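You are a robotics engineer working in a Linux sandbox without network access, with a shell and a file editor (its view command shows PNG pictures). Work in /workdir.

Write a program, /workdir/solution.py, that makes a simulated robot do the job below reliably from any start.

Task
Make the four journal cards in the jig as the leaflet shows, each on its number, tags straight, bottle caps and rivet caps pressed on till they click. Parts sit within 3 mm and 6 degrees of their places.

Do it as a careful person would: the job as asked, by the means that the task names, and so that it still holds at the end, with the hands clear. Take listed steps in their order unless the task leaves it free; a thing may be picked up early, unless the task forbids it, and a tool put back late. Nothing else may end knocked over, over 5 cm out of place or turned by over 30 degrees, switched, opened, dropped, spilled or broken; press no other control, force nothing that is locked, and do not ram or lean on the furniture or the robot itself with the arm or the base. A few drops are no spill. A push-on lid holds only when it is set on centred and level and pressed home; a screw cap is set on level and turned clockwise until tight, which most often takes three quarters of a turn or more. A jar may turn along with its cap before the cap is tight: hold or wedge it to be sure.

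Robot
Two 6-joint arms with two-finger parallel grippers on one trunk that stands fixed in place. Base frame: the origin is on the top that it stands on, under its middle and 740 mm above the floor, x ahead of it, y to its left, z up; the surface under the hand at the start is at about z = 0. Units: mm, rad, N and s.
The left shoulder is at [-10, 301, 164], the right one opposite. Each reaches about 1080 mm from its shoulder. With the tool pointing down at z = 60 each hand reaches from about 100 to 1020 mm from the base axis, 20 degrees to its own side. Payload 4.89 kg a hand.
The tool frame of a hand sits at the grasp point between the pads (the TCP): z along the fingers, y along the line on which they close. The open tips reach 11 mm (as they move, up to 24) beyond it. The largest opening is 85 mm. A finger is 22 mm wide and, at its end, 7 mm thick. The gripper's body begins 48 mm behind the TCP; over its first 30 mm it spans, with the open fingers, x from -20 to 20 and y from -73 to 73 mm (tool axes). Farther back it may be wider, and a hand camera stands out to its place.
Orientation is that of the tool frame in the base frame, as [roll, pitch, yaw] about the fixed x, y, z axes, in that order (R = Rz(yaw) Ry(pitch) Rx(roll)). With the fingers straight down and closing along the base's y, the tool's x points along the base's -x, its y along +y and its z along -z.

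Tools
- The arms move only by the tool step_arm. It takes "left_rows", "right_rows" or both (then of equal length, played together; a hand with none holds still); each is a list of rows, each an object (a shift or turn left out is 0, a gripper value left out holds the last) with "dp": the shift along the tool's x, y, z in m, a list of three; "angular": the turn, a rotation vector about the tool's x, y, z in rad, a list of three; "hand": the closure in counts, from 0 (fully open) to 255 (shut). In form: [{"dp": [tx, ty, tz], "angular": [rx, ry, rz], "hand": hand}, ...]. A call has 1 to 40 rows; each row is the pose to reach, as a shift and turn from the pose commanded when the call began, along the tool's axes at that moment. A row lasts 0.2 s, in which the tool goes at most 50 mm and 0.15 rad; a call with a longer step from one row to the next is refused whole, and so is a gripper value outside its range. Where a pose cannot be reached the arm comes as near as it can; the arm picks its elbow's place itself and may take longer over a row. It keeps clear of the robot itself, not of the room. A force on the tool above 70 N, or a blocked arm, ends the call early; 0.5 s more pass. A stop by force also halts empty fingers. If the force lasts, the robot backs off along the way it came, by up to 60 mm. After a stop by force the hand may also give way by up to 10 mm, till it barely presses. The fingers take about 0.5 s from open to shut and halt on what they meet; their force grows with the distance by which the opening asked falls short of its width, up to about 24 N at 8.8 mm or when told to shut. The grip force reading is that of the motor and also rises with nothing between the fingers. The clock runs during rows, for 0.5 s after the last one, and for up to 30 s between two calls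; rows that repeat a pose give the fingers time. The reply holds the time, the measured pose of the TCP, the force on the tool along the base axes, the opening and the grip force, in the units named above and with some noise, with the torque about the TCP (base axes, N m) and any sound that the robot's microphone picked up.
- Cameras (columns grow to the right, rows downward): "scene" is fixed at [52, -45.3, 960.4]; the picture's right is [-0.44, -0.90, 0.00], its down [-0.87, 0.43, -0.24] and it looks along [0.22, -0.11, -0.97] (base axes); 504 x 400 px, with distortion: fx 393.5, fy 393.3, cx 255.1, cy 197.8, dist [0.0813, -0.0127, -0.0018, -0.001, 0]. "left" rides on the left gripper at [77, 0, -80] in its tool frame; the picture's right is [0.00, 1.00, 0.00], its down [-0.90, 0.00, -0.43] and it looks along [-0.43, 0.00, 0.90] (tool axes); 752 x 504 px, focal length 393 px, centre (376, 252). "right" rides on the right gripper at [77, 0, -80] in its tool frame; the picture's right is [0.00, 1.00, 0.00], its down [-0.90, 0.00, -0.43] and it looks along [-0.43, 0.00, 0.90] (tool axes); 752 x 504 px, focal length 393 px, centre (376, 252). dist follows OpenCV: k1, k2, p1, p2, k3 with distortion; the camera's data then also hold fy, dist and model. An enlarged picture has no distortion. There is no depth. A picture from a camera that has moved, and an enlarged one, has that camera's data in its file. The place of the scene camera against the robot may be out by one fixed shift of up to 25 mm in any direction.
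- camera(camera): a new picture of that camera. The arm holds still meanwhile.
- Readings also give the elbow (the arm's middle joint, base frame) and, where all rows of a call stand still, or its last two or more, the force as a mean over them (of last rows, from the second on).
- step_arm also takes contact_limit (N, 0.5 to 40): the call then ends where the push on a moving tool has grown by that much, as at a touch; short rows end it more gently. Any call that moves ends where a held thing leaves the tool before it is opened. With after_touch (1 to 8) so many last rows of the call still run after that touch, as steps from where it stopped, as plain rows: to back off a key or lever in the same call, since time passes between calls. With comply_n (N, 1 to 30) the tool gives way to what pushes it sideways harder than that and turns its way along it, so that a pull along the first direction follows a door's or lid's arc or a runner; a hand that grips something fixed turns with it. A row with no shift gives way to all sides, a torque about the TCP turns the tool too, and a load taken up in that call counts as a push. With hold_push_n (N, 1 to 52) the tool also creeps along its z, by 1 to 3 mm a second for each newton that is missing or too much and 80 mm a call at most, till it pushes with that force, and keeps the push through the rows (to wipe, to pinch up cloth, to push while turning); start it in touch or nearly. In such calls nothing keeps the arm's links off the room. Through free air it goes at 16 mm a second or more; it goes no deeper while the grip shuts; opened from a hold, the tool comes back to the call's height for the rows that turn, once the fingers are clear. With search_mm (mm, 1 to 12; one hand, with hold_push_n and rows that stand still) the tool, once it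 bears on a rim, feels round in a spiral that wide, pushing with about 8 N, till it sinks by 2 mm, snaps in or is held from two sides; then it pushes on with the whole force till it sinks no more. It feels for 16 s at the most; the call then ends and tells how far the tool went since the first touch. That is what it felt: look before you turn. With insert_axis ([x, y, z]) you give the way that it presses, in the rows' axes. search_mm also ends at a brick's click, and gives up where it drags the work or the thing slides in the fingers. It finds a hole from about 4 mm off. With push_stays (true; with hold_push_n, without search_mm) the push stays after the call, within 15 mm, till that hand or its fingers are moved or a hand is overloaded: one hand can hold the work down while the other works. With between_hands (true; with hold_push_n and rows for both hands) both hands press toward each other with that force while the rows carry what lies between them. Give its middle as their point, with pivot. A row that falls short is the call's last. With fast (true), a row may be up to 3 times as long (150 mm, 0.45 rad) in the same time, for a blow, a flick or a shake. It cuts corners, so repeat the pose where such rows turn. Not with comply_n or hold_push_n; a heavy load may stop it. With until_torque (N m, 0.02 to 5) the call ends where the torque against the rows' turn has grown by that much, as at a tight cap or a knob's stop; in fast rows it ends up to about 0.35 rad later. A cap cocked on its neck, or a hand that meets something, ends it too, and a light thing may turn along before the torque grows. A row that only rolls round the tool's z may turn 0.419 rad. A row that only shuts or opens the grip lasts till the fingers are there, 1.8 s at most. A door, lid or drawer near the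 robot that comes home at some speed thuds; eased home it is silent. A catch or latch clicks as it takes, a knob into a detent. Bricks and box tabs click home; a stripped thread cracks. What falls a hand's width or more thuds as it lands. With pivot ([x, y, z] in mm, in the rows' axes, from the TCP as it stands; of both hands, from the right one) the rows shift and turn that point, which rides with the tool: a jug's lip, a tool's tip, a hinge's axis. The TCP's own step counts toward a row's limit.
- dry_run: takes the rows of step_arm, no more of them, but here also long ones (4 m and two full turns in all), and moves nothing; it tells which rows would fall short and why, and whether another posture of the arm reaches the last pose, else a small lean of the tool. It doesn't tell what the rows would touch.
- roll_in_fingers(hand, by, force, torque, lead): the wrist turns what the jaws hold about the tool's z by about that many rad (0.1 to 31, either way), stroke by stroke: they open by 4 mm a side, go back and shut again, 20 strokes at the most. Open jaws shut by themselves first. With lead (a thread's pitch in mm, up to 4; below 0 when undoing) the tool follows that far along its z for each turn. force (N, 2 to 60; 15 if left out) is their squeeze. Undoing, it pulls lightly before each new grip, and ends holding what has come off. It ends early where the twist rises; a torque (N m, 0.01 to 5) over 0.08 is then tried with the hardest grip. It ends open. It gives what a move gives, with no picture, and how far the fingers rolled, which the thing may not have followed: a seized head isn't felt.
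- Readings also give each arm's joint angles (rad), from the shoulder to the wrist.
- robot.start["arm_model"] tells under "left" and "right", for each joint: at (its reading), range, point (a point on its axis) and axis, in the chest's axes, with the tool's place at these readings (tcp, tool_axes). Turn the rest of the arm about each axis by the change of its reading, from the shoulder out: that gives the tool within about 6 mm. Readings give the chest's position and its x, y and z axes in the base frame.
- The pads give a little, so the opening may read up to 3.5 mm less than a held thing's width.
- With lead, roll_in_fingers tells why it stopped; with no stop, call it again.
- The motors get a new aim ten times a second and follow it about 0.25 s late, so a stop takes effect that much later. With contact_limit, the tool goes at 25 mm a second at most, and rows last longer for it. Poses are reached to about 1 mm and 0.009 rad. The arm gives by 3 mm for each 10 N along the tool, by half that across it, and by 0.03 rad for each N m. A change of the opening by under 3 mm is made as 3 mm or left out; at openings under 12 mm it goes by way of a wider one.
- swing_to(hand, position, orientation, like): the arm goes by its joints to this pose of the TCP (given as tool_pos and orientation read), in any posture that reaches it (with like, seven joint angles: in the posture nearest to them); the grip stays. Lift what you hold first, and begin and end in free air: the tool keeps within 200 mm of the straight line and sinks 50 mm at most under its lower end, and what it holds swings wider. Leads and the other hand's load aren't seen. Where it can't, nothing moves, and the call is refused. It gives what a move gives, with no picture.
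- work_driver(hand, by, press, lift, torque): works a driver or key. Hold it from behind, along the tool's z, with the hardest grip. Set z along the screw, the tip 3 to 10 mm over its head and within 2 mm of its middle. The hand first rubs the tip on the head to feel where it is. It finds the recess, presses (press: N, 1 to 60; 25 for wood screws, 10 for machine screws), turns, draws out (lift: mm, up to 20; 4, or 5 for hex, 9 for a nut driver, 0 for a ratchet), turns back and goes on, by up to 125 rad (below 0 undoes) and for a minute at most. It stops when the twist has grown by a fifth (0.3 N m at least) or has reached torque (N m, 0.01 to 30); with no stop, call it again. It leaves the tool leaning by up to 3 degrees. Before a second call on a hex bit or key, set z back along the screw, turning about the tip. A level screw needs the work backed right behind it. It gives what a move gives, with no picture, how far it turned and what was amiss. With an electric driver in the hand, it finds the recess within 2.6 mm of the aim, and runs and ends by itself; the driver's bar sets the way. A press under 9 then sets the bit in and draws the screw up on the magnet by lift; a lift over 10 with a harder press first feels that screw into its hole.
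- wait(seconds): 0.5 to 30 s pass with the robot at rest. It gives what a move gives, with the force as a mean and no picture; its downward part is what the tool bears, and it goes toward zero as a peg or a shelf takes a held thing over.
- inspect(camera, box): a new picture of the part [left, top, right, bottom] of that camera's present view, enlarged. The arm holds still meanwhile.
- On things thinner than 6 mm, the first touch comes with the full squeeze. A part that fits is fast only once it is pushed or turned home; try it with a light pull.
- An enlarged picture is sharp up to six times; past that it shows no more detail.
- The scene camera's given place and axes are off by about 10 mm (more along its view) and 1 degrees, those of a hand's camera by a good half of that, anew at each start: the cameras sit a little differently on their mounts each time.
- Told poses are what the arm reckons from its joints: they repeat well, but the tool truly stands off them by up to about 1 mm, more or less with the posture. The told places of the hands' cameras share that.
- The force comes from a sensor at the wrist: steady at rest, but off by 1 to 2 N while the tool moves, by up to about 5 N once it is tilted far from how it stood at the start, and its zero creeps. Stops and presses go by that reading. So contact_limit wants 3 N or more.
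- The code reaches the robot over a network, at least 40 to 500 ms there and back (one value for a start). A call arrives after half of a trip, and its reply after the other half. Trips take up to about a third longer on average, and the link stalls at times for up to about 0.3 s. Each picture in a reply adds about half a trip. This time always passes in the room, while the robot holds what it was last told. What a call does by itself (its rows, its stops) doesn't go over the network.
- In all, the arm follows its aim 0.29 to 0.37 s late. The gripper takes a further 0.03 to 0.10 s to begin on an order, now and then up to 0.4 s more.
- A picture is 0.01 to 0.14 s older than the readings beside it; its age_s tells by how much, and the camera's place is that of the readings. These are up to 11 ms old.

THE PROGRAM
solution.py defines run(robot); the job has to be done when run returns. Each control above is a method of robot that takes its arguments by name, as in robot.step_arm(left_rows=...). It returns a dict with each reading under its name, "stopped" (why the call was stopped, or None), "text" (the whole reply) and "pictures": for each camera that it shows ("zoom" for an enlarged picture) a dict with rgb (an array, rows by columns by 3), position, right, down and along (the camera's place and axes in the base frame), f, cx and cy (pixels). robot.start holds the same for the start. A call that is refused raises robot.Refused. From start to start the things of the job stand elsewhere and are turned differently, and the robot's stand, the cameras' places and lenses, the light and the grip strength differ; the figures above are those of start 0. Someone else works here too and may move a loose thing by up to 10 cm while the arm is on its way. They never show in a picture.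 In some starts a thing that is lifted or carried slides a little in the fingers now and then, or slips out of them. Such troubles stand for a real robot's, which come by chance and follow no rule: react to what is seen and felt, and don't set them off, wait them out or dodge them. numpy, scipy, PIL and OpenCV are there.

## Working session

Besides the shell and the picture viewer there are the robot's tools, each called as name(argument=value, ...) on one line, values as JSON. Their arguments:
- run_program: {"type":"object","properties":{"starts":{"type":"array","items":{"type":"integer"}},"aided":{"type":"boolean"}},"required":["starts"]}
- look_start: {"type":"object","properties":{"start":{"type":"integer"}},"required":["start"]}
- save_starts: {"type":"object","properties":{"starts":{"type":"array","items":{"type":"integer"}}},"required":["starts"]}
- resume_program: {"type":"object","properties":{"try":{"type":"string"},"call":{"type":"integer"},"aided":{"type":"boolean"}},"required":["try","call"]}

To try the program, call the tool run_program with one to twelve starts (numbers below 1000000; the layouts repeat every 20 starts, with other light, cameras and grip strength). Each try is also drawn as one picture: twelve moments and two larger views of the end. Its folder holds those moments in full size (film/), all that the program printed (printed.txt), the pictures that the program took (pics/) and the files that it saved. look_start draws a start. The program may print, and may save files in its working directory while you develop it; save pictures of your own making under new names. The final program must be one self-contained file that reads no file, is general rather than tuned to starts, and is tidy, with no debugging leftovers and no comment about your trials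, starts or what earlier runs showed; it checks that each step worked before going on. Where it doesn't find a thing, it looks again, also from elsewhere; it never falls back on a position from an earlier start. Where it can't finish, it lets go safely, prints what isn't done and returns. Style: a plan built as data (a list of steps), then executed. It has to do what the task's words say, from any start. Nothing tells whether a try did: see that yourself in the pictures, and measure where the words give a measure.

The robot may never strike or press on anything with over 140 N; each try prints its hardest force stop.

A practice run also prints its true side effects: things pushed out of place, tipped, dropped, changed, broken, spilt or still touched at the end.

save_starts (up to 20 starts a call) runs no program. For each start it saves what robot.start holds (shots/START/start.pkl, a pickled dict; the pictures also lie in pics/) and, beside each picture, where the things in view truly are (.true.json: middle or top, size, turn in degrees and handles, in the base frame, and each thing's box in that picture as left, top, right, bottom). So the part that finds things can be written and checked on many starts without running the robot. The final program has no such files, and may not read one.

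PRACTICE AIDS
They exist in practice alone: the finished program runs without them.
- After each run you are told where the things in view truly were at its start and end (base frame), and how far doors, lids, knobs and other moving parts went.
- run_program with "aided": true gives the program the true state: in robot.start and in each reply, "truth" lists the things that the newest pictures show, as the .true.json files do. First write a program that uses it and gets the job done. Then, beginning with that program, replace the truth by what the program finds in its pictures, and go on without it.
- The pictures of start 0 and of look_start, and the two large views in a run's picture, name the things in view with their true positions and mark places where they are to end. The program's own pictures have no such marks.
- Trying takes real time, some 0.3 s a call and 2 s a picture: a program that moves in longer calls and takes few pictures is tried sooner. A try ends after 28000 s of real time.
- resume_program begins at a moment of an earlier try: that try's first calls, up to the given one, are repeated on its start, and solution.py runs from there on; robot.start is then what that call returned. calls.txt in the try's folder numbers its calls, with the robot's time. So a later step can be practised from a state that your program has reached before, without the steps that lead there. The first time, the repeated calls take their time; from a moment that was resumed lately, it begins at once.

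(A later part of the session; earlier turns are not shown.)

```bash
cd /workdir && wc -l src/*.py dev/dbg.py && cat build.sh && cat src/a_head.py src/b_kit.py
```

```text
   100 src/a_head.py
   126 src/b_kit.py
   112 src/c_kin.py
    52 src/d_room.py
   328 src/e_shot.py
   256 src/f_hand.py
    99 src/g_hold.py
   314 src/h_cell.py
   202 src/hh_plan.py
   336 src/i_work.py
   113 dev/dbg.py
  2038 total
#!/bin/bash
cd /workdir; if [ "$1" = final ]; then cat src/*.py > solution.py; else cat src/*.py dev/dbg.py > solution.py; [ -n "$1" ] && echo "INJECT = $1" >> solution.py; fi; python -c "import solution" && wc -l solution.py
"""Assemble four journal cards in their jig with a two-armed robot.

Lengths are in mm, angles in rad, forces in N; places are in the base frame.
"""
import itertools
from contextlib import suppress
from dataclasses import dataclass, field, replace

import cv2
import numpy as np
from scipy import ndimage, optimize
from scipy.sparse.csgraph import dijkstra
from scipy.spatial.distance import cdist
from scipy.spatial.transform import Rotation

UP = np.array([0.0, 0.0, 1.0])
DEG = np.pi / 180


class Trouble(Exception):
    """A step did not go as planned."""


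class Dropped(Trouble):
    """A carried part has left the fingers."""


class Missing(Trouble):
    """A part is nowhere to be seen."""


# ---------------------------------------------------------------- geometry

def rot(vector):
    return Rotation.from_rotvec(vector).as_matrix()


def rotvec(matrix):
    return Rotation.from_matrix(matrix).as_rotvec()


def turn(yaw):
    c, s = np.cos(yaw), np.sin(yaw)
    return np.array([[c, -s, 0.0], [s, c, 0.0], [0.0, 0.0, 1.0]])


def wrap(angle, period=2 * np.pi):
    return (angle + period / 2) % period - period / 2


def at_height(point, z):
    return np.array([point[0], point[1], z], float)


def spun(angle):
    return Pose.flat(0, 0, 0, angle)


def pointing(yaw, lean=0.0):
    """Tool axes for fingers down, the camera behind the heading yaw, leaning ahead."""
    return turn(yaw) @ rot([0, -lean, 0]) @ np.diag([-1.0, 1.0, -1.0])


@dataclass
class Pose:
    p: np.ndarray
    R: np.ndarray = field(default_factory=lambda: np.eye(3))

    @staticmethod
    def flat(x, y, z, yaw=0.0):
        return Pose(np.array([x, y, z], float), turn(yaw))

    @property
    def yaw(self):
        return np.arctan2(self.R[1, 0], self.R[0, 0])

    @property
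    def tilt(self):
        return np.arccos(np.clip(self.R[2, 2], -1, 1))

    def __matmul__(self, other):
        if isinstance(other, Pose):
            return Pose(self.p + self.R @ other.p, self.R @ other.R)
        return np.asarray(other, float) @ self.R.T + self.p

    def inverse(self):
        return Pose(-self.R.T @ self.p, self.R.T)

    def shifted(self, by):
        return Pose(self.p + by, self.R)

    def toward(self, other, share):
        return Pose(self.p + share * (other.p - self.p),
                    self.R @ rot(share * rotvec(self.R.T @ other.R)))

    def apart(self, other):
        """Distance and angle to another pose."""
        return np.linalg.norm(other.p - self.p), np.linalg.norm(rotvec(self.R.T @ other.R))




# ---------------------------------------------------------------- the kit

def ring(radius, z, x=0.0, count=48):
    """Edge points (place, direction) anticlockwise round a level circle."""
    angles = np.arange(count) * 2 * np.pi / count
    c, s = np.cos(angles), np.sin(angles)
    return np.stack([x + radius * c, radius * s, z + 0 * c, -s, c, 0 * c], axis=1)


def loop(corners, z, step):
    """Edge points along a level polygon whose corners run anticlockwise."""
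    points = []
    corners = np.array(corners, float)
    for one, two in zip(corners, np.roll(corners, -1, axis=0)):
        length = np.linalg.norm(two - one)
        count = max(1, round(length / step))
        along = (two - one) / length
        points += [[*(one + (k + 0.5) / count * (two - one)), z, *along, 0] for k in range(count)]
    return np.array(points)


def petals(z):
    """Edge points round a daisy's twelve petals."""
    t = np.linspace(-80, 80, 11) * DEG
    place = np.stack([14.2 + 4.8 * np.cos(t), 3.33 * np.sin(t), z + 0 * t], axis=1)
    along = np.stack([-4.8 * np.sin(t), 3.33 * np.cos(t), 0 * t], axis=1)
    along /= np.linalg.norm(along, axis=1, keepdims=True)
    return np.vstack([np.hstack([place @ turn(a).T, along @ turn(a).T]) for a in np.arange(12) * 30 * DEG])


@dataclass(eq=False)
class Kind:
    """The shape of a sort of thing; its frame sits in the middle of its foot."""
    name: str
    size: tuple
    marks: np.ndarray       # edges on its top
    rims: np.ndarray        # stacked outlines, of which the outermost one shows
    period: float           # the turn after which its edges look the same; 0 if round
    round: bool = False
    tilts: tuple = (0.0,)       # at which it can rest on a level surface

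    @property
    def radius(self):
        return self.size[0] / 2 if self.round else np.hypot(*self.size[:2]) / 2

    @property
    def height(self):
        return self.size[2]

    def stance(self, tilt):
        """Its pose when it is tilted by this angle and rests with its middle over the origin."""
        axes = rot([0, tilt, 0])
        return Pose(-np.array([axes[0, 2] * self.height / 2, 0, (self.rims[..., :3] @ axes[2]).min()]), axes)


def slab(name, size, step=2.0, corners=None, marks=(), period=np.pi):
    x, y, z = size[0] / 2, size[1] / 2, size[2]
    corners = corners or [(x, y), (-x, y), (-x, -y), (x, -y)]
    top = loop(corners, z, step)
    return Kind(name, size, np.vstack([top, *marks]), np.array([top, loop(corners, 0, step)]), period)


def lathed(name, size, profile, marks, tilts=(0.0,)):
    rims = np.array([ring(r, z) for r, z in profile])
    return Kind(name, size, marks, rims, 0, True, tilts)


TAG_HOLE = -12.0
PLATE = slab('jig', (236, 180, 12), 4)
POCKET = slab('pocket', (70, 40, 8))
REST = slab('card rest', (208, 270, 9), 4)
BOARD = slab('daisy board', (164, 272, 9), 4)
CARD = slab('card', (88, 56, 3))
TAG = slab('tag', (38, 18, 3), 1, [(19, 9), (-15, 9), (-19, 5), (-19, -5), (-15, -9), (19, -9)],
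           [ring(5, 3, TAG_HOLE, 24), ring(3, 3, TAG_HOLE, 16)], 2 * np.pi)
DAISY = Kind('daisy', (38, 38, 3), np.vstack([petals(3), ring(3, 3, count=16)]),
             np.array([petals(3), petals(0)]), 30 * DEG, True)
CAP = lathed('bottle cap', (29, 29, 8), [(14.6, 0), (14.5, 2.5), (13.6, 5.8), (12.7, 7.3), (10.5, 7.9)],
             ring(7.1, 8.4))
RIVET = lathed('rivet cap', (13, 13, 10), [(6.5, 0), (6.5, 7), (5.5, 9), (3, 10)],
               np.empty((0, 6)), (0.0, np.pi / 2, np.pi / 2 + np.arctan(0.5), np.pi))

POCKET_PLACES = [(-55, 46), (55, 46), (-55, -46), (55, -46)]
POCKETS = Kind('pockets', (180, 132, 8), np.vstack([POCKET.marks + [x, y, 0, 0, 0, 0] for x, y in POCKET_PLACES]),
               np.hstack([POCKET.rims + [x, y, 0, 0, 0, 0] for x, y in POCKET_PLACES]), np.pi)
DAISY_POST, TAG_POST = (-20.0, 0.0), (11.0, -15.0)
POST_SIZE = (5, 5, 8)
GUIDE_HEIGHT = 13.0
LEAFLET_WIDTH, LEAFLET_LENGTH, LEAFLET_SLOPE = 420.0, 297.0, 57 * DEG

POCKET_DIGIT, CARD_DIGIT = ((0, 0), (7.25, 11.35)), ((27, 11.7), (5.45, 8.7))
DIGITS = {
    3: '+#####+. #+..###. #....##+ ....+##+ ....###. ..####.. '
       '...+###. .....### .....### #....### #...+##+ ######+.',
    5: '+######. +######. +#...... ++...... +#...... +######. '
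       '.....### .....### .....### #....### #...+##+ ######+.',
    8: '.+####+. +##..##+ ###..### ###..### +##..##+ .+####+. '
       '+##..##. ###..### ##+..+## ##+..### ###..### .#####+.',
    9: '.+####.. +##..##. ###..### ###..### ###..### ###..### '
       '.####### .....### .....### ++...##+ ++..+##. +####+..'}
DAISY_COLOURS = {'white': (1.0, 1.0, 1.0), 'yellow': (1.0, 0.85, 0.15),
                 'orange': (1.0, 0.47, 0.12), 'pink': (1.0, 0.48, 0.65)}


@dataclass(eq=False)
class Thing:
    kind: Kind
    pose: Pose
    label: object = None    # a card's or pocket's number, a daisy's colour
    rough: bool = False     # whether its height and tilt are mere guesses
    put_off: int = 0        # how often it could not be got at

    def __str__(self):
        return self.kind.name if self.label is None else f'{self.kind.name} {self.label}'

    @property
    def top(self):
        return self.pose @ [0, 0, self.kind.height]

    @property
    def middle(self):
        return self.pose @ [0, 0, self.kind.height / 2]
```

```bash
cd /workdir && cat src/c_kin.py src/d_room.py && cat dev/dbg.py
```

```text
# ---------------------------------------------------------------- the arm's shape

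UPPER_ARM, FOREARM, WRIST_REACH, TOOL_LENGTH = 425.0, 392.0, 100.0, 242.0
SHOULDER_SIDE, FOREARM_SIDE, WRIST_SIDE = 138.0, 7.0, 134.0
FOLDED = 2.8
OPEN = 85.0
PAD_WIDTH, PAD_THICKNESS = 22.0, 7.0
CAMERA_MOUNT = Pose(np.array([77.0, 0.0, -80.0]),
                    rot([0, -25.5 * DEG, 0]) @ turn(np.pi / 2))


def tip_reach(gap):
    """How far the fingertips stand beyond the TCP at an opening."""
    return np.sqrt(57.15 ** 2 - (gap / 2 - 5.5) ** 2) - 32.85


def hand_balls(gap):
    """Balls (x, y, z, radius) in the tool frame over the hand's body, and over its fingers."""
    tip, half = tip_reach(gap), gap / 2
    body = [(0, 0, z, 41) for z in (-135, -115)]
    body += [(80, y, z, 22) for y in (-8, 8) for z in (-95, -108)]
    body += [(-41, y, z, 16) for y in (-9, 9) for z in (-88, -110)]
    fingers = []
    for side in (-1, 1):
        knuckle, elbow = np.array([55 + gap / 12, tip - 80 - gap / 8]), np.array([half + 26, tip - 44])
        body += [(0, side * 22, z, 23) for z in (-72, -90)]
        for x in (-1, 1):
            body += [(6 * x, side * y, z, 9) for y, z in np.linspace(knuckle, elbow, 4)]
            body += [(13 * x, side * y, z, 7) for y, z in np.linspace((13, -70), (half + 8, tip - 37), 5)[1:]]
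        for x in (-1, 0, 1):
            fingers += [(7.5 * x, side * (half + 3.5), tip - 3.5, 3.5)]
            fingers += [(11 * x, side * (half + out), tip, 0) for out in (0, PAD_THICKNESS)]
            fingers += [(5 * x, side * (half + 6), tip - back, 6.5) for back in (12, 22, 32)]
    return np.array(body, float), np.array(fingers, float)


class Linkage:
    """Kinematics of one arm; the left one is the mirror image of the right one."""

    def __init__(self, model, chest):
        self.base = np.array(chest, float) + model['point'][0]
        self.mirror = np.array([1.0, model['axis'][0][2], 1.0]).round()
        self.limits = np.delete(np.array(model['range'], float), 2, axis=0)

    def joints(self, pose):
        """Joint angles for a tool pose; NaN if it is out of reach."""
        x, z = pose.R[:, 0] * self.mirror, pose.R[:, 2] * self.mirror
        wrist = (pose.p - self.base) * self.mirror - TOOL_LENGTH * z
        radius = np.hypot(wrist[0], wrist[1])
        if radius < WRIST_SIDE + 5:
            return np.full(6, np.nan)
        pan = np.arctan2(wrist[1], wrist[0]) - np.arcsin(WRIST_SIDE / radius)
        c, s = np.cos(pan), np.sin(pan)
        frame = np.array([[c, s, 0], [-s, c, 0], [0, 0, 1]])
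        x, z, wrist = frame @ x, frame @ z, frame @ wrist
        slope = np.arctan2(-z[0], -z[2])
        a = np.array([np.cos(slope), 0, -np.sin(slope)])
        out, up = wrist[0] - WRIST_REACH * a[0], wrist[2] - WRIST_REACH * a[2]
        bend = (out ** 2 + up ** 2 - UPPER_ARM ** 2 - FOREARM ** 2) / (2 * UPPER_ARM * FOREARM)
        if abs(bend) > 1:
            return np.full(6, np.nan)
        elbow = np.arccos(bend)
        lift = np.arctan2(out, up) - np.arctan2(FOREARM * np.sin(elbow), UPPER_ARM + FOREARM * bend)
        b = np.array([z[1] * a[2], z[2] * a[0] - z[0] * a[2], -z[1] * a[0]])
        return np.array([pan, lift, elbow, lift + elbow - slope, np.arccos(z[1]),
                         np.arctan2(-x @ b, -x @ a)])

    def slack(self, q):
        """Least distance of the joints from their limits and from a stretched or folded elbow."""
        q = np.atleast_2d(q)
        ends = np.minimum(q - self.limits[:, 0], self.limits[:, 1] - q).min(axis=1)
        return np.min([ends, (q[:, 2] - 0.2) / 2, FOLDED - q[:, 2]], axis=0)

    def frames(self, q):
        """Shoulder axis, elbow, wrist joints, wrist axis, TCP and tool axes for rows of angles."""
        q = np.atleast_2d(q)[:, :, None]
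        zero = 0 * q[:, 0]
        u = np.hstack([np.cos(q[:, 0]), np.sin(q[:, 0]), zero])
        v = np.hstack([-np.sin(q[:, 0]), np.cos(q[:, 0]), zero])
        bent, slope = q[:, 1] + q[:, 2], q[:, 1] + q[:, 2] - q[:, 3]
        elbow = UPPER_ARM * (np.sin(q[:, 1]) * u + np.cos(q[:, 1]) * UP) + FOREARM_SIDE * v
        first = elbow + FOREARM * (np.sin(bent) * u + np.cos(bent) * UP)
        a = np.cos(slope) * u - np.sin(slope) * UP
        second = first + (WRIST_SIDE - FOREARM_SIDE) * v
        z = np.cos(q[:, 4]) * v + np.sin(q[:, 4]) * np.cross(v, a)
        x = -np.cos(q[:, 5]) * a - np.sin(q[:, 5]) * np.cross(z, a)
        tcp = second + WRIST_REACH * a + TOOL_LENGTH * z
        v, a, x, z = (w * self.mirror for w in (v, a, x, z))
        elbow, first, second, tcp = (w * self.mirror + self.base for w in (elbow, first, second, tcp))
        return v, elbow, first, second, a, tcp, np.stack([x, np.cross(z, x), z], axis=-1)

    def poses(self, q):
        return [Pose(p, R) for p, R in zip(*self.frames(q)[-2:])]

    def balls(self, q, gap):
        """Centres (a row for each posture) and radii of balls over the parts of the arm."""
        v, elbow, first, second, a, tcp, axes = self.frames(q)
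        z, base = axes[:, :, 2], self.base + 0 * v
        shoulder, knee = base + SHOULDER_SIDE * v, elbow + (SHOULDER_SIDE - FOREARM_SIDE) * v

        def rods(*spans):
            centres = [one + t * (two - one) for one, two, _, n in spans for t in np.linspace(0, 1, n)]
            return np.stack(centres, axis=1), np.array([r for _, _, r, n in spans for _ in range(n)])

        body, fingers = ((tcp[:, None] + np.einsum('nij,mj->nmi', axes, b[:, :3]), b[:, 3]) for b in hand_balls(gap))
        root = shoulder + 0.25 * (knee - shoulder)
        return {'column': rods((base - 150 * UP, base, 58, 1), (base - 95 * UP, base - 25 * UP, 77, 3),
                               (base, shoulder, 64, 3), (shoulder, root, 58, 3)),
                'arm': rods((root, knee, 56, 7), (knee, elbow + 15 * v, 58, 3), (elbow, first, 41, 9)),
                'wrist': rods((first - 20 * v, second, 42, 5), (second - 12 * a, second + (WRIST_REACH + 10) * a, 42, 5),
                              (tcp - (TOOL_LENGTH + 20) * z, tcp - 160 * z, 42, 4)),
                'body': body, 'fingers': fingers}


# ---------------------------------------------------------------- obstacles

@dataclass(eq=False)
class Solid:
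    """A box or upright cylinder; its pose sits in the middle of its foot."""
    pose: Pose
    size: tuple
    round: bool = False


def block(low, high):
    low, high = np.array(low, float), np.array(high, float)
    return Solid(Pose(at_height((low + high) / 2, low[2])), high - low)


def solids_of(thing):
    """The solids that a thing is made of."""
    pose, kind = thing.pose, thing.kind
    solids = [Solid(pose, kind.size, kind.round)]
    if kind is CARD:
        solids += [Solid(pose @ Pose.flat(*post, CARD.height), POST_SIZE, True) for post in (DAISY_POST, TAG_POST)]
    if kind is POCKET:
        for sx, sy in itertools.product((-1, 1), repeat=2):
            solids += [Solid(pose @ Pose.flat(sx * 40.4, sy * 30.3, 0), (15.8, 3.6, GUIDE_HEIGHT)),
                       Solid(pose @ Pose.flat(sx * 46.4, sy * 24.3, 0), (3.8, 15.6, GUIDE_HEIGHT))]
    return solids


def beyond(one, two):
    """The signed distance from a square corner, given those from its two faces."""
    return np.sqrt(np.maximum(one, 0) ** 2 + np.maximum(two, 0) ** 2) + np.minimum(np.maximum(one, two), 0)


class Obstacles:
    """Distances to a set of solids and balls."""

    def __init__(self, solids, balls):
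        axes, half = np.array([s.pose.R for s in solids]), np.array([s.size for s in solids], float) / 2
        middles = np.array([s.pose @ [0, 0, s.size[2] / 2] for s in solids])
        self.axes = axes.transpose(2, 0, 1).astype(np.float32)
        self.origin = np.einsum('sj,sjk->ks', middles, axes)[..., None].astype(np.float32)
        self.bend = (half[:, :1] * [[s.round] for s in solids]).astype(np.float32)
        self.half = half.T[..., None].astype(np.float32)
        self.balls = balls

    def distance(self, points):
        x, y, z = np.abs(self.axes @ points.T.astype(np.float32) - self.origin) - self.half
        solid = beyond(beyond(x + self.bend, y + self.bend) - self.bend, z)
        centres, radii = self.balls
        return np.minimum(solid.min(axis=0), (cdist(points, centres) - radii).min(axis=1))

import pickle, time, traceback, sys
_run = run
INJECT = {}
def run(robot):
    np.set_printoptions(precision=2, suppress=True, linewidth=200)
    log = open('log.txt', 'w'); G = globals(); state = dict(n=0, t=0, cell=None, truth=None); shots = []; known = {}
    def say(*a): print(f"[{state['n']} {state['t']:.0f}s]", *a, file=log, flush=True)
    def fmt(P): return f'{P.p} yaw {P.yaw/DEG:.1f} tilt {np.arccos(np.clip(P.R[2, 2], -1, 1))/DEG:.1f}'
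    def tfmt(t): return f"{t['name']} {t['centre']} yaw {t['yaw']} tilt {t.get('tilt')}"
    def truth_near(p, name=''):
        ts = [t for t in state['truth'] or [] if 'centre' in t and name.split()[0] in t['name']]
        return ' TRUE ' + tfmt(min(ts, key=lambda t: np.linalg.norm(t['centre'] - p))) if ts else ''
    class Spy:
        start, Refused = robot.start, robot.Refused
        def step_arm(s, **k):
            h = state['cell'].active; key = f'{h.side}_rows'
            if state.get('fuse') is not None and h.load and key in k and 'contact_limit' not in k:
                if state['fuse'] < len(k[key]):
                    rows = k[key][:state['fuse'] + 1]; way = HANDLING[h.load.kind]; state['fuse'] = None
                    rows[max(0, len(rows) - 2)]['hand'] = int(255 * (1 - (way.width + 5) / OPEN))
                    robot.step_arm(**{key: rows}); state['n'] += 2
                    r = robot.step_arm(**{key: [dict(hand=int(255 * (1 - (way.width - way.squeeze) / OPEN)))] * 2})
                    say('   INJECTED drop of', h.load, 'at', r[f'{h.side}_tool_pos'], r.get('heard', '')); state['fresh'] = h.load.kind.name
                    return {**r, 'stopped': 'injected'}
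                state['fuse'] -= len(k[key])
            r = robot.step_arm(**k); state['n'] += 1; state['t'] = r['time_s']
            if r['stopped'] and 'as much as was asked' not in r['stopped']: say('   STOP', r['stopped'][:200])
            if r.get('heard'): say('   heard', r['heard'])
            for l in r['text'].split('\n'):
                if 'out of reach' in l: say('   ', l[:220])
            return r
        def inspect(s, **k):
            state['n'] += 1; r = robot.inspect(**k); state['truth'] = r.get('truth')
            if state.get('fresh'):
                p = state['cell'].active.pose.p
                for x in state['truth'] or []:
                    if state['fresh'].split()[0] in x['name'] and 'centre' in x and x['centre'] != known.get(tuple(x['centre'])): say('   LANDED', tfmt(x), x['foot_top_z'])
                state['fresh'] = None
            for x in state['truth'] or []:
                if 'centre' in x: known[tuple(x['centre'])] = x['centre']
            return r
        def __getattr__(s, name):
            def call(**k):
                state['n'] += 1; return getattr(robot, name)(**k)
            return call
    def wrapm(owner, name, after=None, before=None):
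        if owner is not None and not hasattr(owner, name): return
        old = G[name] if owner is None else getattr(owner, name)
        def new(*a, **k):
            b = before(*a, **k) if before else None
            r = old(*a, **k)
            if after: after(r, b, *a, **k)
            return r
        G.__setitem__(name, new) if owner is None else setattr(owner, name, new)
    def init(s, *a):
        Exception.__init__(s, *a); h = state['cell'].active; say('!! TROUBLE', type(s).__name__, *a, '| gap', h.gap, 'at', h.pose.p); state['troubles'] = state.get('troubles', 0) + 1
    Trouble.__init__ = init
    def keep(s, b, h, *a):
        s.index = len(shots)
        shots.append(dict(rgb=None, told=(s.told.p, s.told.R), f=s.focal, middle=s.middle, side=h.side, gap=h.gap, tool=(h.pose.p, h.pose.R),
                          load=h.load and (h.load.kind.name, h.carried.p, h.carried.R), n=state['n'], truth=state['truth']))
    wrapm(Hand, 'shoot', keep)
    fits = []
    def onfit(r, b, t, sh, slack, *a):
        state['fit'] = r; fits.append((t.kind.name, [s.index for s in sh], slack, t.pose.p, t.pose.R, r, sys._getframe(2).f_code.co_name))
    wrapm(None, 'fit', onfit)
    def dump(name):
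        c = state['cell']
        pickle.dump(dict(shots=shots, fits=fits, cal={h.side: (h.correction.p, h.correction.R, h.white) for h in c.hands}, tiles=c.tiles, ntall=len(c.tall),
                         things=[(t.kind.name, t.pose.p, t.pose.R, t.label) for t in c.loose + list(c.pockets.values()) + list(c.placed.values())],
                         solids=[(s.pose.p, s.pose.R, s.size, s.round) for s in c.tall + c.low]), open(name, 'wb'))
    wrapm(Cell, '__init__', lambda r, b, c, *a: state.update(cell=c))
    wrapm(Cell, 'align', lambda r, b, c, h, j, o: say('align', h.side, h.aligned, h.correction.p, rotvec(h.correction.R)*1000, fmt(j.pose)))
    wrapm(Cell, 'survey', lambda r, b, c: (dump('survey.pkl'), say('survey', [sum(p.kind is k for p in c.loose) for k in HANDLING], [p.pose.p[:2].round().tolist() for p in c.loose if p.kind is RIVET])))
    wrapm(Cell, 'search', lambda r, b, *a: say('  search found', r, fmt(r.pose), truth_near(r.pose.p, r.kind.name), 'shot', len(shots)-1))
    wrapm(Cell, 'locate', lambda r, b, c, p, s: say('  locate', r, p, fmt(p.pose), 'was', b.p, 'shares', sorted([round(float(f[5]), 2) for f in fits[b.k:]])[::-1][:3], len(fits) - b.k, 'shots', [x.index for x in s], truth_near(p.pose.p, p.kind.name)),
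          lambda c, p, s: (lambda P: (setattr(P, 'k', len(fits)), P)[1])(Pose(p.pose.p, p.pose.R)))
    wrapm(Fitter, 'perform', lambda r, b, f, s: r and say('== FAILED', s, r), lambda f, s: say('==', s, 'review' * s.review))
    def chosen(g, b, pl, part, seat):
        t = part.pose @ g.hold.tool
        say('  choose', g.hand.side, f"cost {g.cost:.1f} lean {180-t.tilt/DEG:.0f} cam {'up' if t.R[2,0]>0 else 'down'} yaw {t.yaw/DEG:.0f} depth {-tips_below(t, HANDLING[part.kind].width, part.pose.p[2]):.1f}",
            'grounded' * g.hold.grounded, 'direct' if g.goal else f'HAUL {g.haul}' if g.haul is not None else f'RELAY {g.hold.before/DEG:.0f}>{g.hold.after/DEG:.0f}', part.pose.p, f'cpu {time.process_time()-b:.1f}')
    wrapm(Planner, 'choose', chosen, lambda *a: time.process_time())
    wrapm(Planner, 'landing', lambda r, b, pl, h, s: say('  landing', fmt(r @ h.hold.tool.inverse())))
    wrapm(Fitter, 'pinch', lambda r, b, f, h, *a: say('  pinched gap', h.gap))
    wrapm(Fitter, 'drag', lambda r, b, f, p, g: say('  dragged', g.haul, 'to', p.pose.p))
    wrapm(Cell, 'pin_down', lambda r, b, c, t, s: say('  base', t, fmt(t.pose), 'moved', t.pose.p - b.p, 'share', round(float(r), 2), 'shots', [x.index for x in s]), lambda c, t, s: t.pose)
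    wrapm(Cell, 'find_back_wall', lambda r, b, c: say('back wall', c.tall[len(MAST)+2].pose.p[0] - c.tall[len(MAST)+2].size[0]/2, 'side', c.tall[len(MAST)].pose @ [-200, 0, 0], 'leaflet', c.tall[len(MAST)+1].pose @ [-LEAFLET_LENGTH/2, 0, 10], 'shot', len(shots)-1))
    def gauged(r, b, f, h, shot):
        say('  gauge d_tool', h.pose.R.T @ (h.carried.p - b.p), 'rot', h.pose.R.T @ rotvec(h.carried.R @ b.R.T)/DEG, 'shares', [round(float(x[5]), 2) for x in fits[b.k:]], 'shot', shot.index, 'carried', fmt(h.carried), truth_near(h.carried.p, h.load.kind.name))
    wrapm(Fitter, 'gauge', gauged, lambda f, h, s: (lambda P: (setattr(P, 'k', len(fits)), P)[1])(h.carried))
    wrapm(Hand, 'settle', lambda r, b, h, t, *a: state.update(settled=(h.pose.p - t.p, state['n'] - b)), lambda *a: state['n'])
    wrapm(Hand, 'feel', lambda r, b, h, t, lim, *a: say('  feel', lim, r, 'settled', *state['settled'], 'end', h.pose.p - t[-1].p, 'z', h.pose.p[2], 'F', h.force))
    wrapm(Fitter, 'seated', lambda r, b, f, s, p, *a: np.linalg.norm(f.seat(s).p - p.pose.p) < 25 and say('  seated', r, fmt(f.seat(s).inverse() @ p.pose), 'share', round(float(state['fit']), 2), 'shot', len(shots)-1, truth_near(p.pose.p, p.kind.name)))
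    dice, done = np.random.default_rng(), set()
    def arm(r, b, f, part, grasp):
        key = state['step'].key; state['fuse'] = None
        if key not in done and dice.random() < INJECT.get(part.kind.name, 0): state['fuse'] = int(dice.integers(0, 20))
        done.add(key)
    wrapm(Fitter, 'take', arm); wrapm(Fitter, 'advance', None, lambda f, s: state.update(step=s, fuse=None))
    t = time.time()
    try:
        _run(Spy())
        if 'truth' in robot.start:
            c = state['cell']; c.viewpoints = []; mid = np.mean([p.pose.p for p in c.pockets.values()], axis=0)
            s = c.look(mid, np.array([90, 110]), 330); c.park(c.active)
            for x in state['truth']:
                if 'centre' in x and np.abs(x['centre'] - mid)[:2].max() < 125: say('END', tfmt(x), x['foot_top_z'])
    except Exception: say(traceback.format_exc()); raise
    finally:
        dump('state.pkl')
        print('troubles', state.get('troubles', 0), 'real', round(time.time()-t))
```

```bash
cd /workdir && cat src/e_shot.py
```

```text
# ---------------------------------------------------------------- pictures

class Shot:
    """A picture of a hand camera, with what stood in front of that camera."""

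    def __init__(self, picture, hand, blockers, load=()):
        self.rgb = np.asarray(picture['rgb'], np.float32)
        self.tone = cv2.GaussianBlur(np.sqrt(self.rgb + 4), (0, 0), 0.7)
        axes = np.array([picture[name] for name in ('right', 'down', 'along')], float).T
        self.told = Pose(np.array(picture['position'], float), Rotation.from_matrix(axes).as_matrix())
        self.focal = picture['f']
        self.middle = np.array([picture['cx'], picture['cy']]) - 0.5
        self.hand, self.blockers, self.load = hand, blockers, load
        self.noise = np.median(np.linalg.norm(self.tone[:, 2:] - self.tone[:, :-2], axis=2)) / 2

    @property
    def pose(self):
        return self.told @ self.hand.correction

    def project(self, points):
        local = self.pose.inverse() @ points
        return self.middle + self.focal * local[..., :2] / np.maximum(local[..., 2:], 1)

    def pixel_size(self, point):
        return (self.pose.inverse() @ point)[..., 2] / self.focal

    def shows(self, points, blockers=()):
        """Which points lie in the picture with nothing known in front of them."""
        pixels = self.project(points)
        free = ((pixels > 2) & (pixels < np.array(self.rgb.shape[1::-1]) - 3)).all(axis=-1)
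        for solid in [*self.blockers, *blockers]:
            into = solid.pose.inverse()
            eye = into @ self.pose.p
            rays = into @ points - eye + 1e-9
            half = np.array(solid.size) / 2
            low, high = (half * [-1, -1, 0] - eye) / rays, (half * [1, 1, 2] - eye) / rays
            enters, leaves = np.minimum(low, high).max(axis=-1), np.maximum(low, high).min(axis=-1)
            free &= (enters > leaves) | (enters > 1) | (leaves < 0)
        return free

    @staticmethod
    def read(image, pixels):
        pixels = pixels.astype(np.float32)
        flat = pixels.reshape(len(pixels), -1, 2)
        values = cv2.remap(image, flat[..., 0], flat[..., 1], cv2.INTER_LINEAR, borderMode=cv2.BORDER_REPLICATE)
        return values.reshape(*pixels.shape[:-1], 3)

    def colours(self, points):
        return self.read(self.rgb, self.project(points))

    def patch(self, plane, half, cell):
        """The picture laid on a plane (rows along its x, columns along its y), and where that holds."""
        x, y = (np.arange(-round(h / cell), round(h / cell) + 1) * cell for h in half)
        points = plane @ np.stack(np.meshgrid(x, y, [0.0], indexing='ij'), axis=-1)[:, :, 0]
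        blur = 0.4 * cell / max(self.pixel_size(plane.p), 1e-3)
        image = cv2.GaussianBlur(self.rgb, (0, 0), min(blur, 8)) if blur > 0.6 else self.rgb
        free = self.shows(points[::3, ::3]).astype(np.uint8)
        free = cv2.erode(cv2.resize(free, (len(y), len(x)), interpolation=cv2.INTER_NEAREST), np.ones((5, 5)))
        return self.read(image, self.project(points)), free > 0

    def grain(self, plane, half, cell):
        """Directions of the edges on a plane, as complex numbers with twice their angle."""
        image, free = self.patch(plane, half, cell)
        tone = cv2.GaussianBlur(np.sqrt(image + 4), (0, 0), 0.7)
        slope = np.gradient(tone, axis=0) + 1j * np.gradient(tone, axis=1)
        power = (np.abs(slope) ** 2).sum(axis=2)
        floor = 6 * np.median(power[free]) + 0.002 if free.any() else 1
        return ndimage.gaussian_filter((slope ** 2).sum(axis=2) / (power + floor) * free, 0.6), free

    def outline(self, kind, pose):
        """The edges of a thing that face this camera, in the thing's frame."""
        eye = pose.inverse() @ self.pose.p
        if kind.period:
            rays = kind.rims[..., :3] - eye
            outward = np.cross(kind.rims[..., 3:], UP)
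            outermost = np.argmax((rays * outward).sum(axis=2) / np.abs(rays[..., 2]), axis=0)
            rim = kind.rims[outermost, np.arange(len(outermost))]
            return np.vstack([kind.marks, rim[rim[:, 2] < kind.height]])
        cloud = kind.rims[..., :3].reshape(-1, 3)
        pixels = self.project(pose @ cloud)
        hull = cv2.convexHull(pixels.astype(np.float32), returnPoints=False)[:, 0]
        hull = np.append(hull, hull[0])
        way = np.cumsum([0, *np.linalg.norm(np.diff(pixels[hull], axis=0), axis=1)])
        stops = np.linspace(0, way[-1], 97)
        places = np.stack([np.interp(stops, way, axis) for axis in cloud[hull].T], axis=1)
        along = places[2::2] - places[:-2:2]
        rim = np.hstack([places[1::2], along / (np.linalg.norm(along, axis=1, keepdims=True) + 1e-9)])
        return np.vstack([rim, kind.marks])

    def trace(self, thing, offset, reach, blockers=()):
        """Find a thing's edges near where its pose, shifted by an offset, puts them.

        Gives the points, the way across the edge at each (square to the line of sight),
        how far along that way the edge shows, and how clearly.
        """
        pose = thing.pose.shifted(offset)
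        edges = self.outline(thing.kind, pose)
        blockers = blockers if thing is self.hand.load else [*blockers, *self.load]
        edges = edges[self.shows(pose @ edges[:, :3], blockers)]
        if len(edges) < 3:
            return np.empty((0, 3)), np.empty((0, 3)), np.empty(0), np.empty(0)
        seen = self.pose.inverse() @ pose
        places, along = seen @ edges[:, :3], edges[:, 3:] @ seen.R.T
        across = np.cross(along, places)
        across /= np.linalg.norm(across, axis=1, keepdims=True)
        pixel = places[:, 2].mean() / self.focal
        blur = max(0.7 * pixel, reach / 8, 0.06)
        steps = np.arange(-round(2 * reach / blur) - 5, round(2 * reach / blur) + 6) * blur / 2
        points = (places[:, None, None] + steps[:, None, None] * across[:, None, None]
                  + np.linspace(-0.4, 0.4, 5)[:, None] * along[:, None, None])
        profile = self.read(self.tone, self.middle + self.focal * points[..., :2] / points[..., 2:]).mean(axis=2)
        rise = np.linalg.norm(ndimage.gaussian_filter1d(profile, 2, axis=1, order=1, mode='nearest'), axis=2)
        peaks = (rise >= np.roll(rise, 1, axis=1)) & (rise >= np.roll(rise, -1, axis=1))
        merit = np.sqrt(rise) * peaks * np.exp(-(steps / reach) ** 2)
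        best, row = 1 + np.argmax(merit[:, 1:-1], axis=1), np.arange(len(edges))
        before, at, after = rise[row, best - 1], rise[row, best], rise[row, best + 1]
        shift = np.clip(0.5 * (before - after) / (before - 2 * at + after - 1e-9), -1, 1)
        contrast = 5 * at * peaks[row, best]
        clarity = contrast ** 2 / (contrast ** 2 + (0.15 + 2 * self.noise) ** 2)
        return thing.pose @ edges[:, :3], across @ self.pose.R.T, steps[best] + shift * blur / 2, clarity


def seek(shot, kind, centre, reach, cell, yaws=None, count=1, stances=(spun(0),)):
    """The likeliest poses, with their scores, of a thing near centre and at its height, in any of these stances."""
    if yaws is None:
        yaws = np.linspace(0, kind.period, 1 + int(kind.period * kind.radius / cell / 2.5), endpoint=False)
    poses = [stance @ spun(yaw) for stance in stances for yaw in yaws]
    eye, outlines = shot.pose.p - centre, []
    for pose in poses:
        edges = kind.marks if len(kind.marks) else shot.outline(kind, pose.shifted(centre))
        rays = pose @ [edges[:, :3], edges[:, :3] + 0.1 * edges[:, 3:]] - eye
        outlines.append((eye + rays * (kind.height - eye[2]) / rays[..., 2:])[..., :2] / cell)
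    size = int(np.abs(outlines).max()) + 2
    grain, _ = shot.grain(Pose(centre + kind.height * UP), np.broadcast_to(reach, 2) + size * cell, cell)
    grain = np.dstack([grain.real, grain.imag]).astype(np.float32)
    scores = []
    for places, ahead in outlines:
        doubled = 2 * np.arctan2(*(ahead - places).T[::-1]) + np.pi
        template = np.zeros((2 * size + 1, 2 * size + 1, 2), np.float32)
        np.add.at(template, tuple(np.round(places).astype(int).T + size), np.stack([np.cos(doubled), np.sin(doubled)], 1))
        scores.append(cv2.matchTemplate(grain, template, cv2.TM_CCORR) / len(places))
    score = np.max(scores, axis=0)
    peaks = np.argwhere(score == ndimage.maximum_filter(score, int(min(kind.size[:2]) / cell / 2) * 2 + 1))
    peaks = sorted(map(tuple, peaks), key=lambda peak: -score[peak])[:count]
    return [(poses[np.argmax([one[peak] for one in scores])]
             .shifted(centre + at_height((peak - (np.array(score.shape) - 1) / 2) * cell, 0)), score[peak])
            for peak in peaks]


LEVEL = (5, 5, 0, 0, 0, 0.2)
UPRIGHT = (5, 5, 8, 0, 0, 0.2)
TILTED = (5, 5, 0, 0.15, 0.15, 0.2)
LOOSE = (5, 5, 8, 0.15, 0.15, 0.2)
LEANINGS = [[Pose(np.zeros(3), rot(turn(direction) @ [0, tilt * DEG, 0])) for tilt in (11, 22, 33, 44)]
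            for direction in np.arange(8) * np.pi / 4]


def nudge(twist):
    return Pose(twist[:3], rot(twist[3:]))


def fit(thing, shots, slack, reach=2.0, blockers=(), play=0.0):
    """Move a thing till its edges lie on those in the shots; gives the share of them that was found.

    slack is how far the thing may be out, along and about the base axes, and play is how far
    the first of two shots may disagree with the second.
    """
    stiffness, moved = (np.array([*slack, play, play, play]) + 1e-6) ** -2, np.zeros(9)
    finest = max(0.4, *(shot.pixel_size(thing.top) for shot in shots))
    for span in [*np.geomspace(max(reach, 2 * finest), finest, 5), finest]:
        rows, gaps, weights, shares = [], [], [], []
        for shot in shots:
            earlier = shot is not shots[-1]
            points, across, gap, clarity = shot.trace(thing, earlier * moved[6:], span, blockers)
            rows.append(np.hstack([across, np.cross(points - thing.middle, across), earlier * across]))
            gaps.append(gap)
            weights.append(clarity * 20 / (20 + len(gap)))
            shares.append(np.sum(clarity * (np.abs(gap) < 0.7 * span)) / max(len(gap), 24))
        rows, gaps, weights = np.vstack(rows), np.concatenate(gaps), np.concatenate(weights)
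        step = np.zeros(9)
        for width in span * np.array([1, 0.6, 0.45, 0.4]):
            trust = weights / (1 + ((gaps - rows @ step) / width) ** 2) ** 2 / (0.3 * span) ** 2
            step = np.linalg.solve(rows.T * trust @ rows + np.diag(stiffness),
                                   rows.T @ (trust * gaps) - moved * stiffness)
        moved += step
        thing.pose = Pose(thing.middle + step[:3], rot(step[3:6])) @ thing.pose.shifted(-thing.middle)
    return min(shares) * np.exp(-moved[6:] @ moved[6:] / 3.0 ** 2)


def read_digit(shot, plane, half):
    """The digit printed round a plane's origin, and how well it matches."""
    x, y = np.meshgrid((np.arange(32) - 15.5) / 16 * half[0], (23.5 - np.arange(48)) / 24 * half[1])
    if not shot.shows(plane @ np.dstack([x, y, 0 * x])[::8, ::8]).all():
        return None, 0
    matches = []
    for dx, dy in itertools.product((-0.7, 0, 0.7), repeat=2):
        light = shot.colours(plane @ np.dstack([x + dx, y + dy, 0 * x])).max(axis=2)
        ink = -np.minimum(light, np.percentile(light, 60)).reshape(12, 4, 8, 4).mean(axis=(1, 3)).ravel()
        ink = (ink - ink.mean()) / (ink.std() + 1)
        for digit, drawing in DIGITS.items():
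            model = np.array(['.+#'.index(c) for c in drawing.replace(' ', '')])
            matches.append((np.mean(ink * (model - model.mean())) / model.std(), digit))
    return max(matches)[::-1]


def read_number(shot, thing, place, half):
    """Label a thing by its digit and turn its frame so that the digit is upright; gives the match."""
    readings = [(read_digit(shot, pose @ Pose.flat(*place, thing.kind.height), half), pose)
                for pose in (thing.pose, thing.pose @ spun(np.pi))]
    (thing.label, match), thing.pose = max(
        readings, key=lambda reading: reading[0][1] + 0.1 * np.cos(reading[1].yaw + np.pi / 2))
    return match


def find_jig(shot):
    """The rough pose of the blue plate in a wide picture, or None."""
    plane, half, cell = Pose.flat(400, 0, PLATE.height), np.array([400, 900]), 3
    image, free = shot.patch(plane, half, cell)
    blue = ndimage.binary_closing(free & (image[..., 2] > 1.3 * image[..., 0] + 10))
    labels, count = ndimage.label(blue)
    for label in 1 + np.argsort(-np.bincount(labels.ravel())[1:])[:3]:
        middle, size, angle = cv2.minAreaRect(np.argwhere(labels == label).astype(np.float32))
        if np.allclose(sorted(size, reverse=True), np.divide(PLATE.size[:2], cell), rtol=0.13):
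            yaw = angle * DEG + (size[0] < size[1]) * np.pi / 2
            place = (np.array(middle) - (np.array(blue.shape) - 1) / 2) * cell
            return plane @ Pose.flat(*place, 0, wrap(yaw + np.pi / 2, np.pi) - np.pi / 2)
    return None


def find_border(shot, guess, reach, length, ends):
    """Where the wood of the table meets something paler, near a guess whose x points at that thing.

    With ends, wood is to show again past both ends of the border. Gives its pose and contrast.
    """
    cell, band = 2, 5
    template = np.ones((2 * band, round(length / cell) + 6 * band * ends), np.float32)
    template[band:, 3 * band * ends:template.shape[1] - 3 * band * ends] = -1
    half = np.add(reach, np.multiply(template.shape, cell / 2))
    best = (0, guess)
    for turns in (np.arange(-12, 13, 2), np.arange(-1.5, 2, 0.5)):
        for plane in [Pose(guess.p, best[1].R @ turn(angle * DEG)) for angle in turns]:
            image, free = shot.patch(plane, half, cell)
            wood = (image[..., 0] - image[..., 2]) / (image[..., 0] + image[..., 2] + 10)
            wood = (np.clip(wood - (np.percentile(wood[free], 85) - 0.2), -0.15, 0.15) * free if free.any() else 0 * wood)
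            score = cv2.matchTemplate(wood.astype(np.float32), template, cv2.TM_CCORR) / template.size / 0.15
            peak = np.unravel_index(score.argmax(), score.shape)
            if score[peak] > best[0]:
                best = (score[peak], plane @ Pose.flat(*(peak - (np.array(score.shape) - 1) / 2) * cell, 0))
    return best[::-1]


def align_camera(hand, shots, jig):
    """Find how a camera sits on its mount, and where the pockets are, from shots taken all round them.

    Gives the root mean square of what is left over.
    """
    sightings = []
    for shot in shots:
        yaws = jig.pose.yaw + np.arange(-5, 6) * DEG
        seen = Thing(POCKETS, seek(shot, POCKETS, jig.pose.p, 24, 1.5, yaws)[0][0])
        if fit(seen, [shot], LOOSE, 3) > 0.4:
            points = POCKETS.marks[::4, :3]
            points = points[shot.shows(seen.pose @ points)]
            sightings.append((shot.told, points, shot.pose.inverse() @ (seen.pose @ points)))
    if len(sightings) < 4:
        return np.inf

    def unpack(x):
        return nudge(x[:6]), jig.pose @ Pose.flat(x[6], x[7], 0, x[8])

    def misses(x):
        correction, pose = unpack(x)
        result = [0.2 * x[:6] / [10, 10, 10, 0.01, 0.01, 0.01]]
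        for told, points, local in sightings:
            model = (told @ correction).inverse() @ (pose @ points)
            result.append((model[:, :2] * local[:, 2:] / model[:, 2:] - local[:, :2]).ravel())
        return np.concatenate(result)

    solution = optimize.least_squares(misses, np.zeros(9), x_scale='jac', loss='soft_l1', f_scale=0.3)
    hand.correction, jig.pose = unpack(solution.x)
    return np.sqrt(np.mean(solution.fun ** 2))


def tint(shot, thing, radius, x=0.0):
    """The colours, white balanced, on what shows of a circle on top of a thing."""
    points = thing.pose @ ring(radius, thing.kind.height, x, 24)[:, :3]
    shown = shot.shows(points)
    return shot.colours(points[shown] if shown.any() else points) / shot.hand.white + 0.01


def sheen(shot, rivet):
    """The colours all over a rivet cap, however it lies."""
    upright = Thing(RIVET, Pose(rivet.middle - 8 * UP))
    return np.vstack([tint(shot, upright, radius) for radius in (0.8, 2, 3.2, 4.4)])


def recognise(shot, thing):
    """Whether a thing has the looks of its kind; cards and daisies get their label."""
    if thing.kind is CARD:
        return read_number(shot, thing, *CARD_DIGIT) > 0.6
    if thing.kind is DAISY:
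        colour = np.median(tint(shot, thing, 9), axis=0)
        thing.label = min(DAISY_COLOURS, key=lambda name: np.linalg.norm(colour / colour[0] - DAISY_COLOURS[name]))
        thing.pose = thing.pose @ spun(wrap(thing.pose.yaw, DAISY.period) - thing.pose.yaw - np.pi / 2)
        return True
    if thing.kind is CAP:
        disc, skirt = (np.median(tint(shot, thing, radius), axis=0) for radius in (4, 9.5))
        return disc[2] < 0.5 * disc[0] and skirt[2] > 1.2 * skirt[0]
    if thing.kind is TAG:
        eyelet, body = (np.median(tint(shot, thing, radius, TAG_HOLE), axis=0) for radius in (4, 6.2))
        return eyelet[1] < 0.66 * eyelet[0] and 0.7 < body[1] / body[0] < 1.05
    red, green, blue = np.median(sheen(shot, thing), axis=0)
    return green - blue > 0.37 * red


def spot(shot, kind, centre, reach, leaning=False):
    """The parts of a kind that a shot shows near centre and at about its height, the clearest first."""
    found, cell = [], 1.5 if kind is CARD else 1.0
    for pose, score in seek(shot, kind, centre, reach, cell, count=8, stances=sum(LEANINGS, []) if leaning else [spun(0)]):
        if score > 0.28:
            thing = Thing(kind, seek(shot, kind, pose.p, 4, 0.7 * cell, [0], stances=[Pose(np.zeros(3), pose.R)])[0][0])
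            share, light = fit(thing, [shot], LOOSE if leaning else LEVEL, 2 + leaning), sheen(shot, thing)[:, 1]
            dull = kind is RIVET and light.max() < 1.45 * np.percentile(light, 15)
            if share > (0.62 if dull or leaning else 0.45) and recognise(shot, thing):
                found.append(thing)
    return found
```

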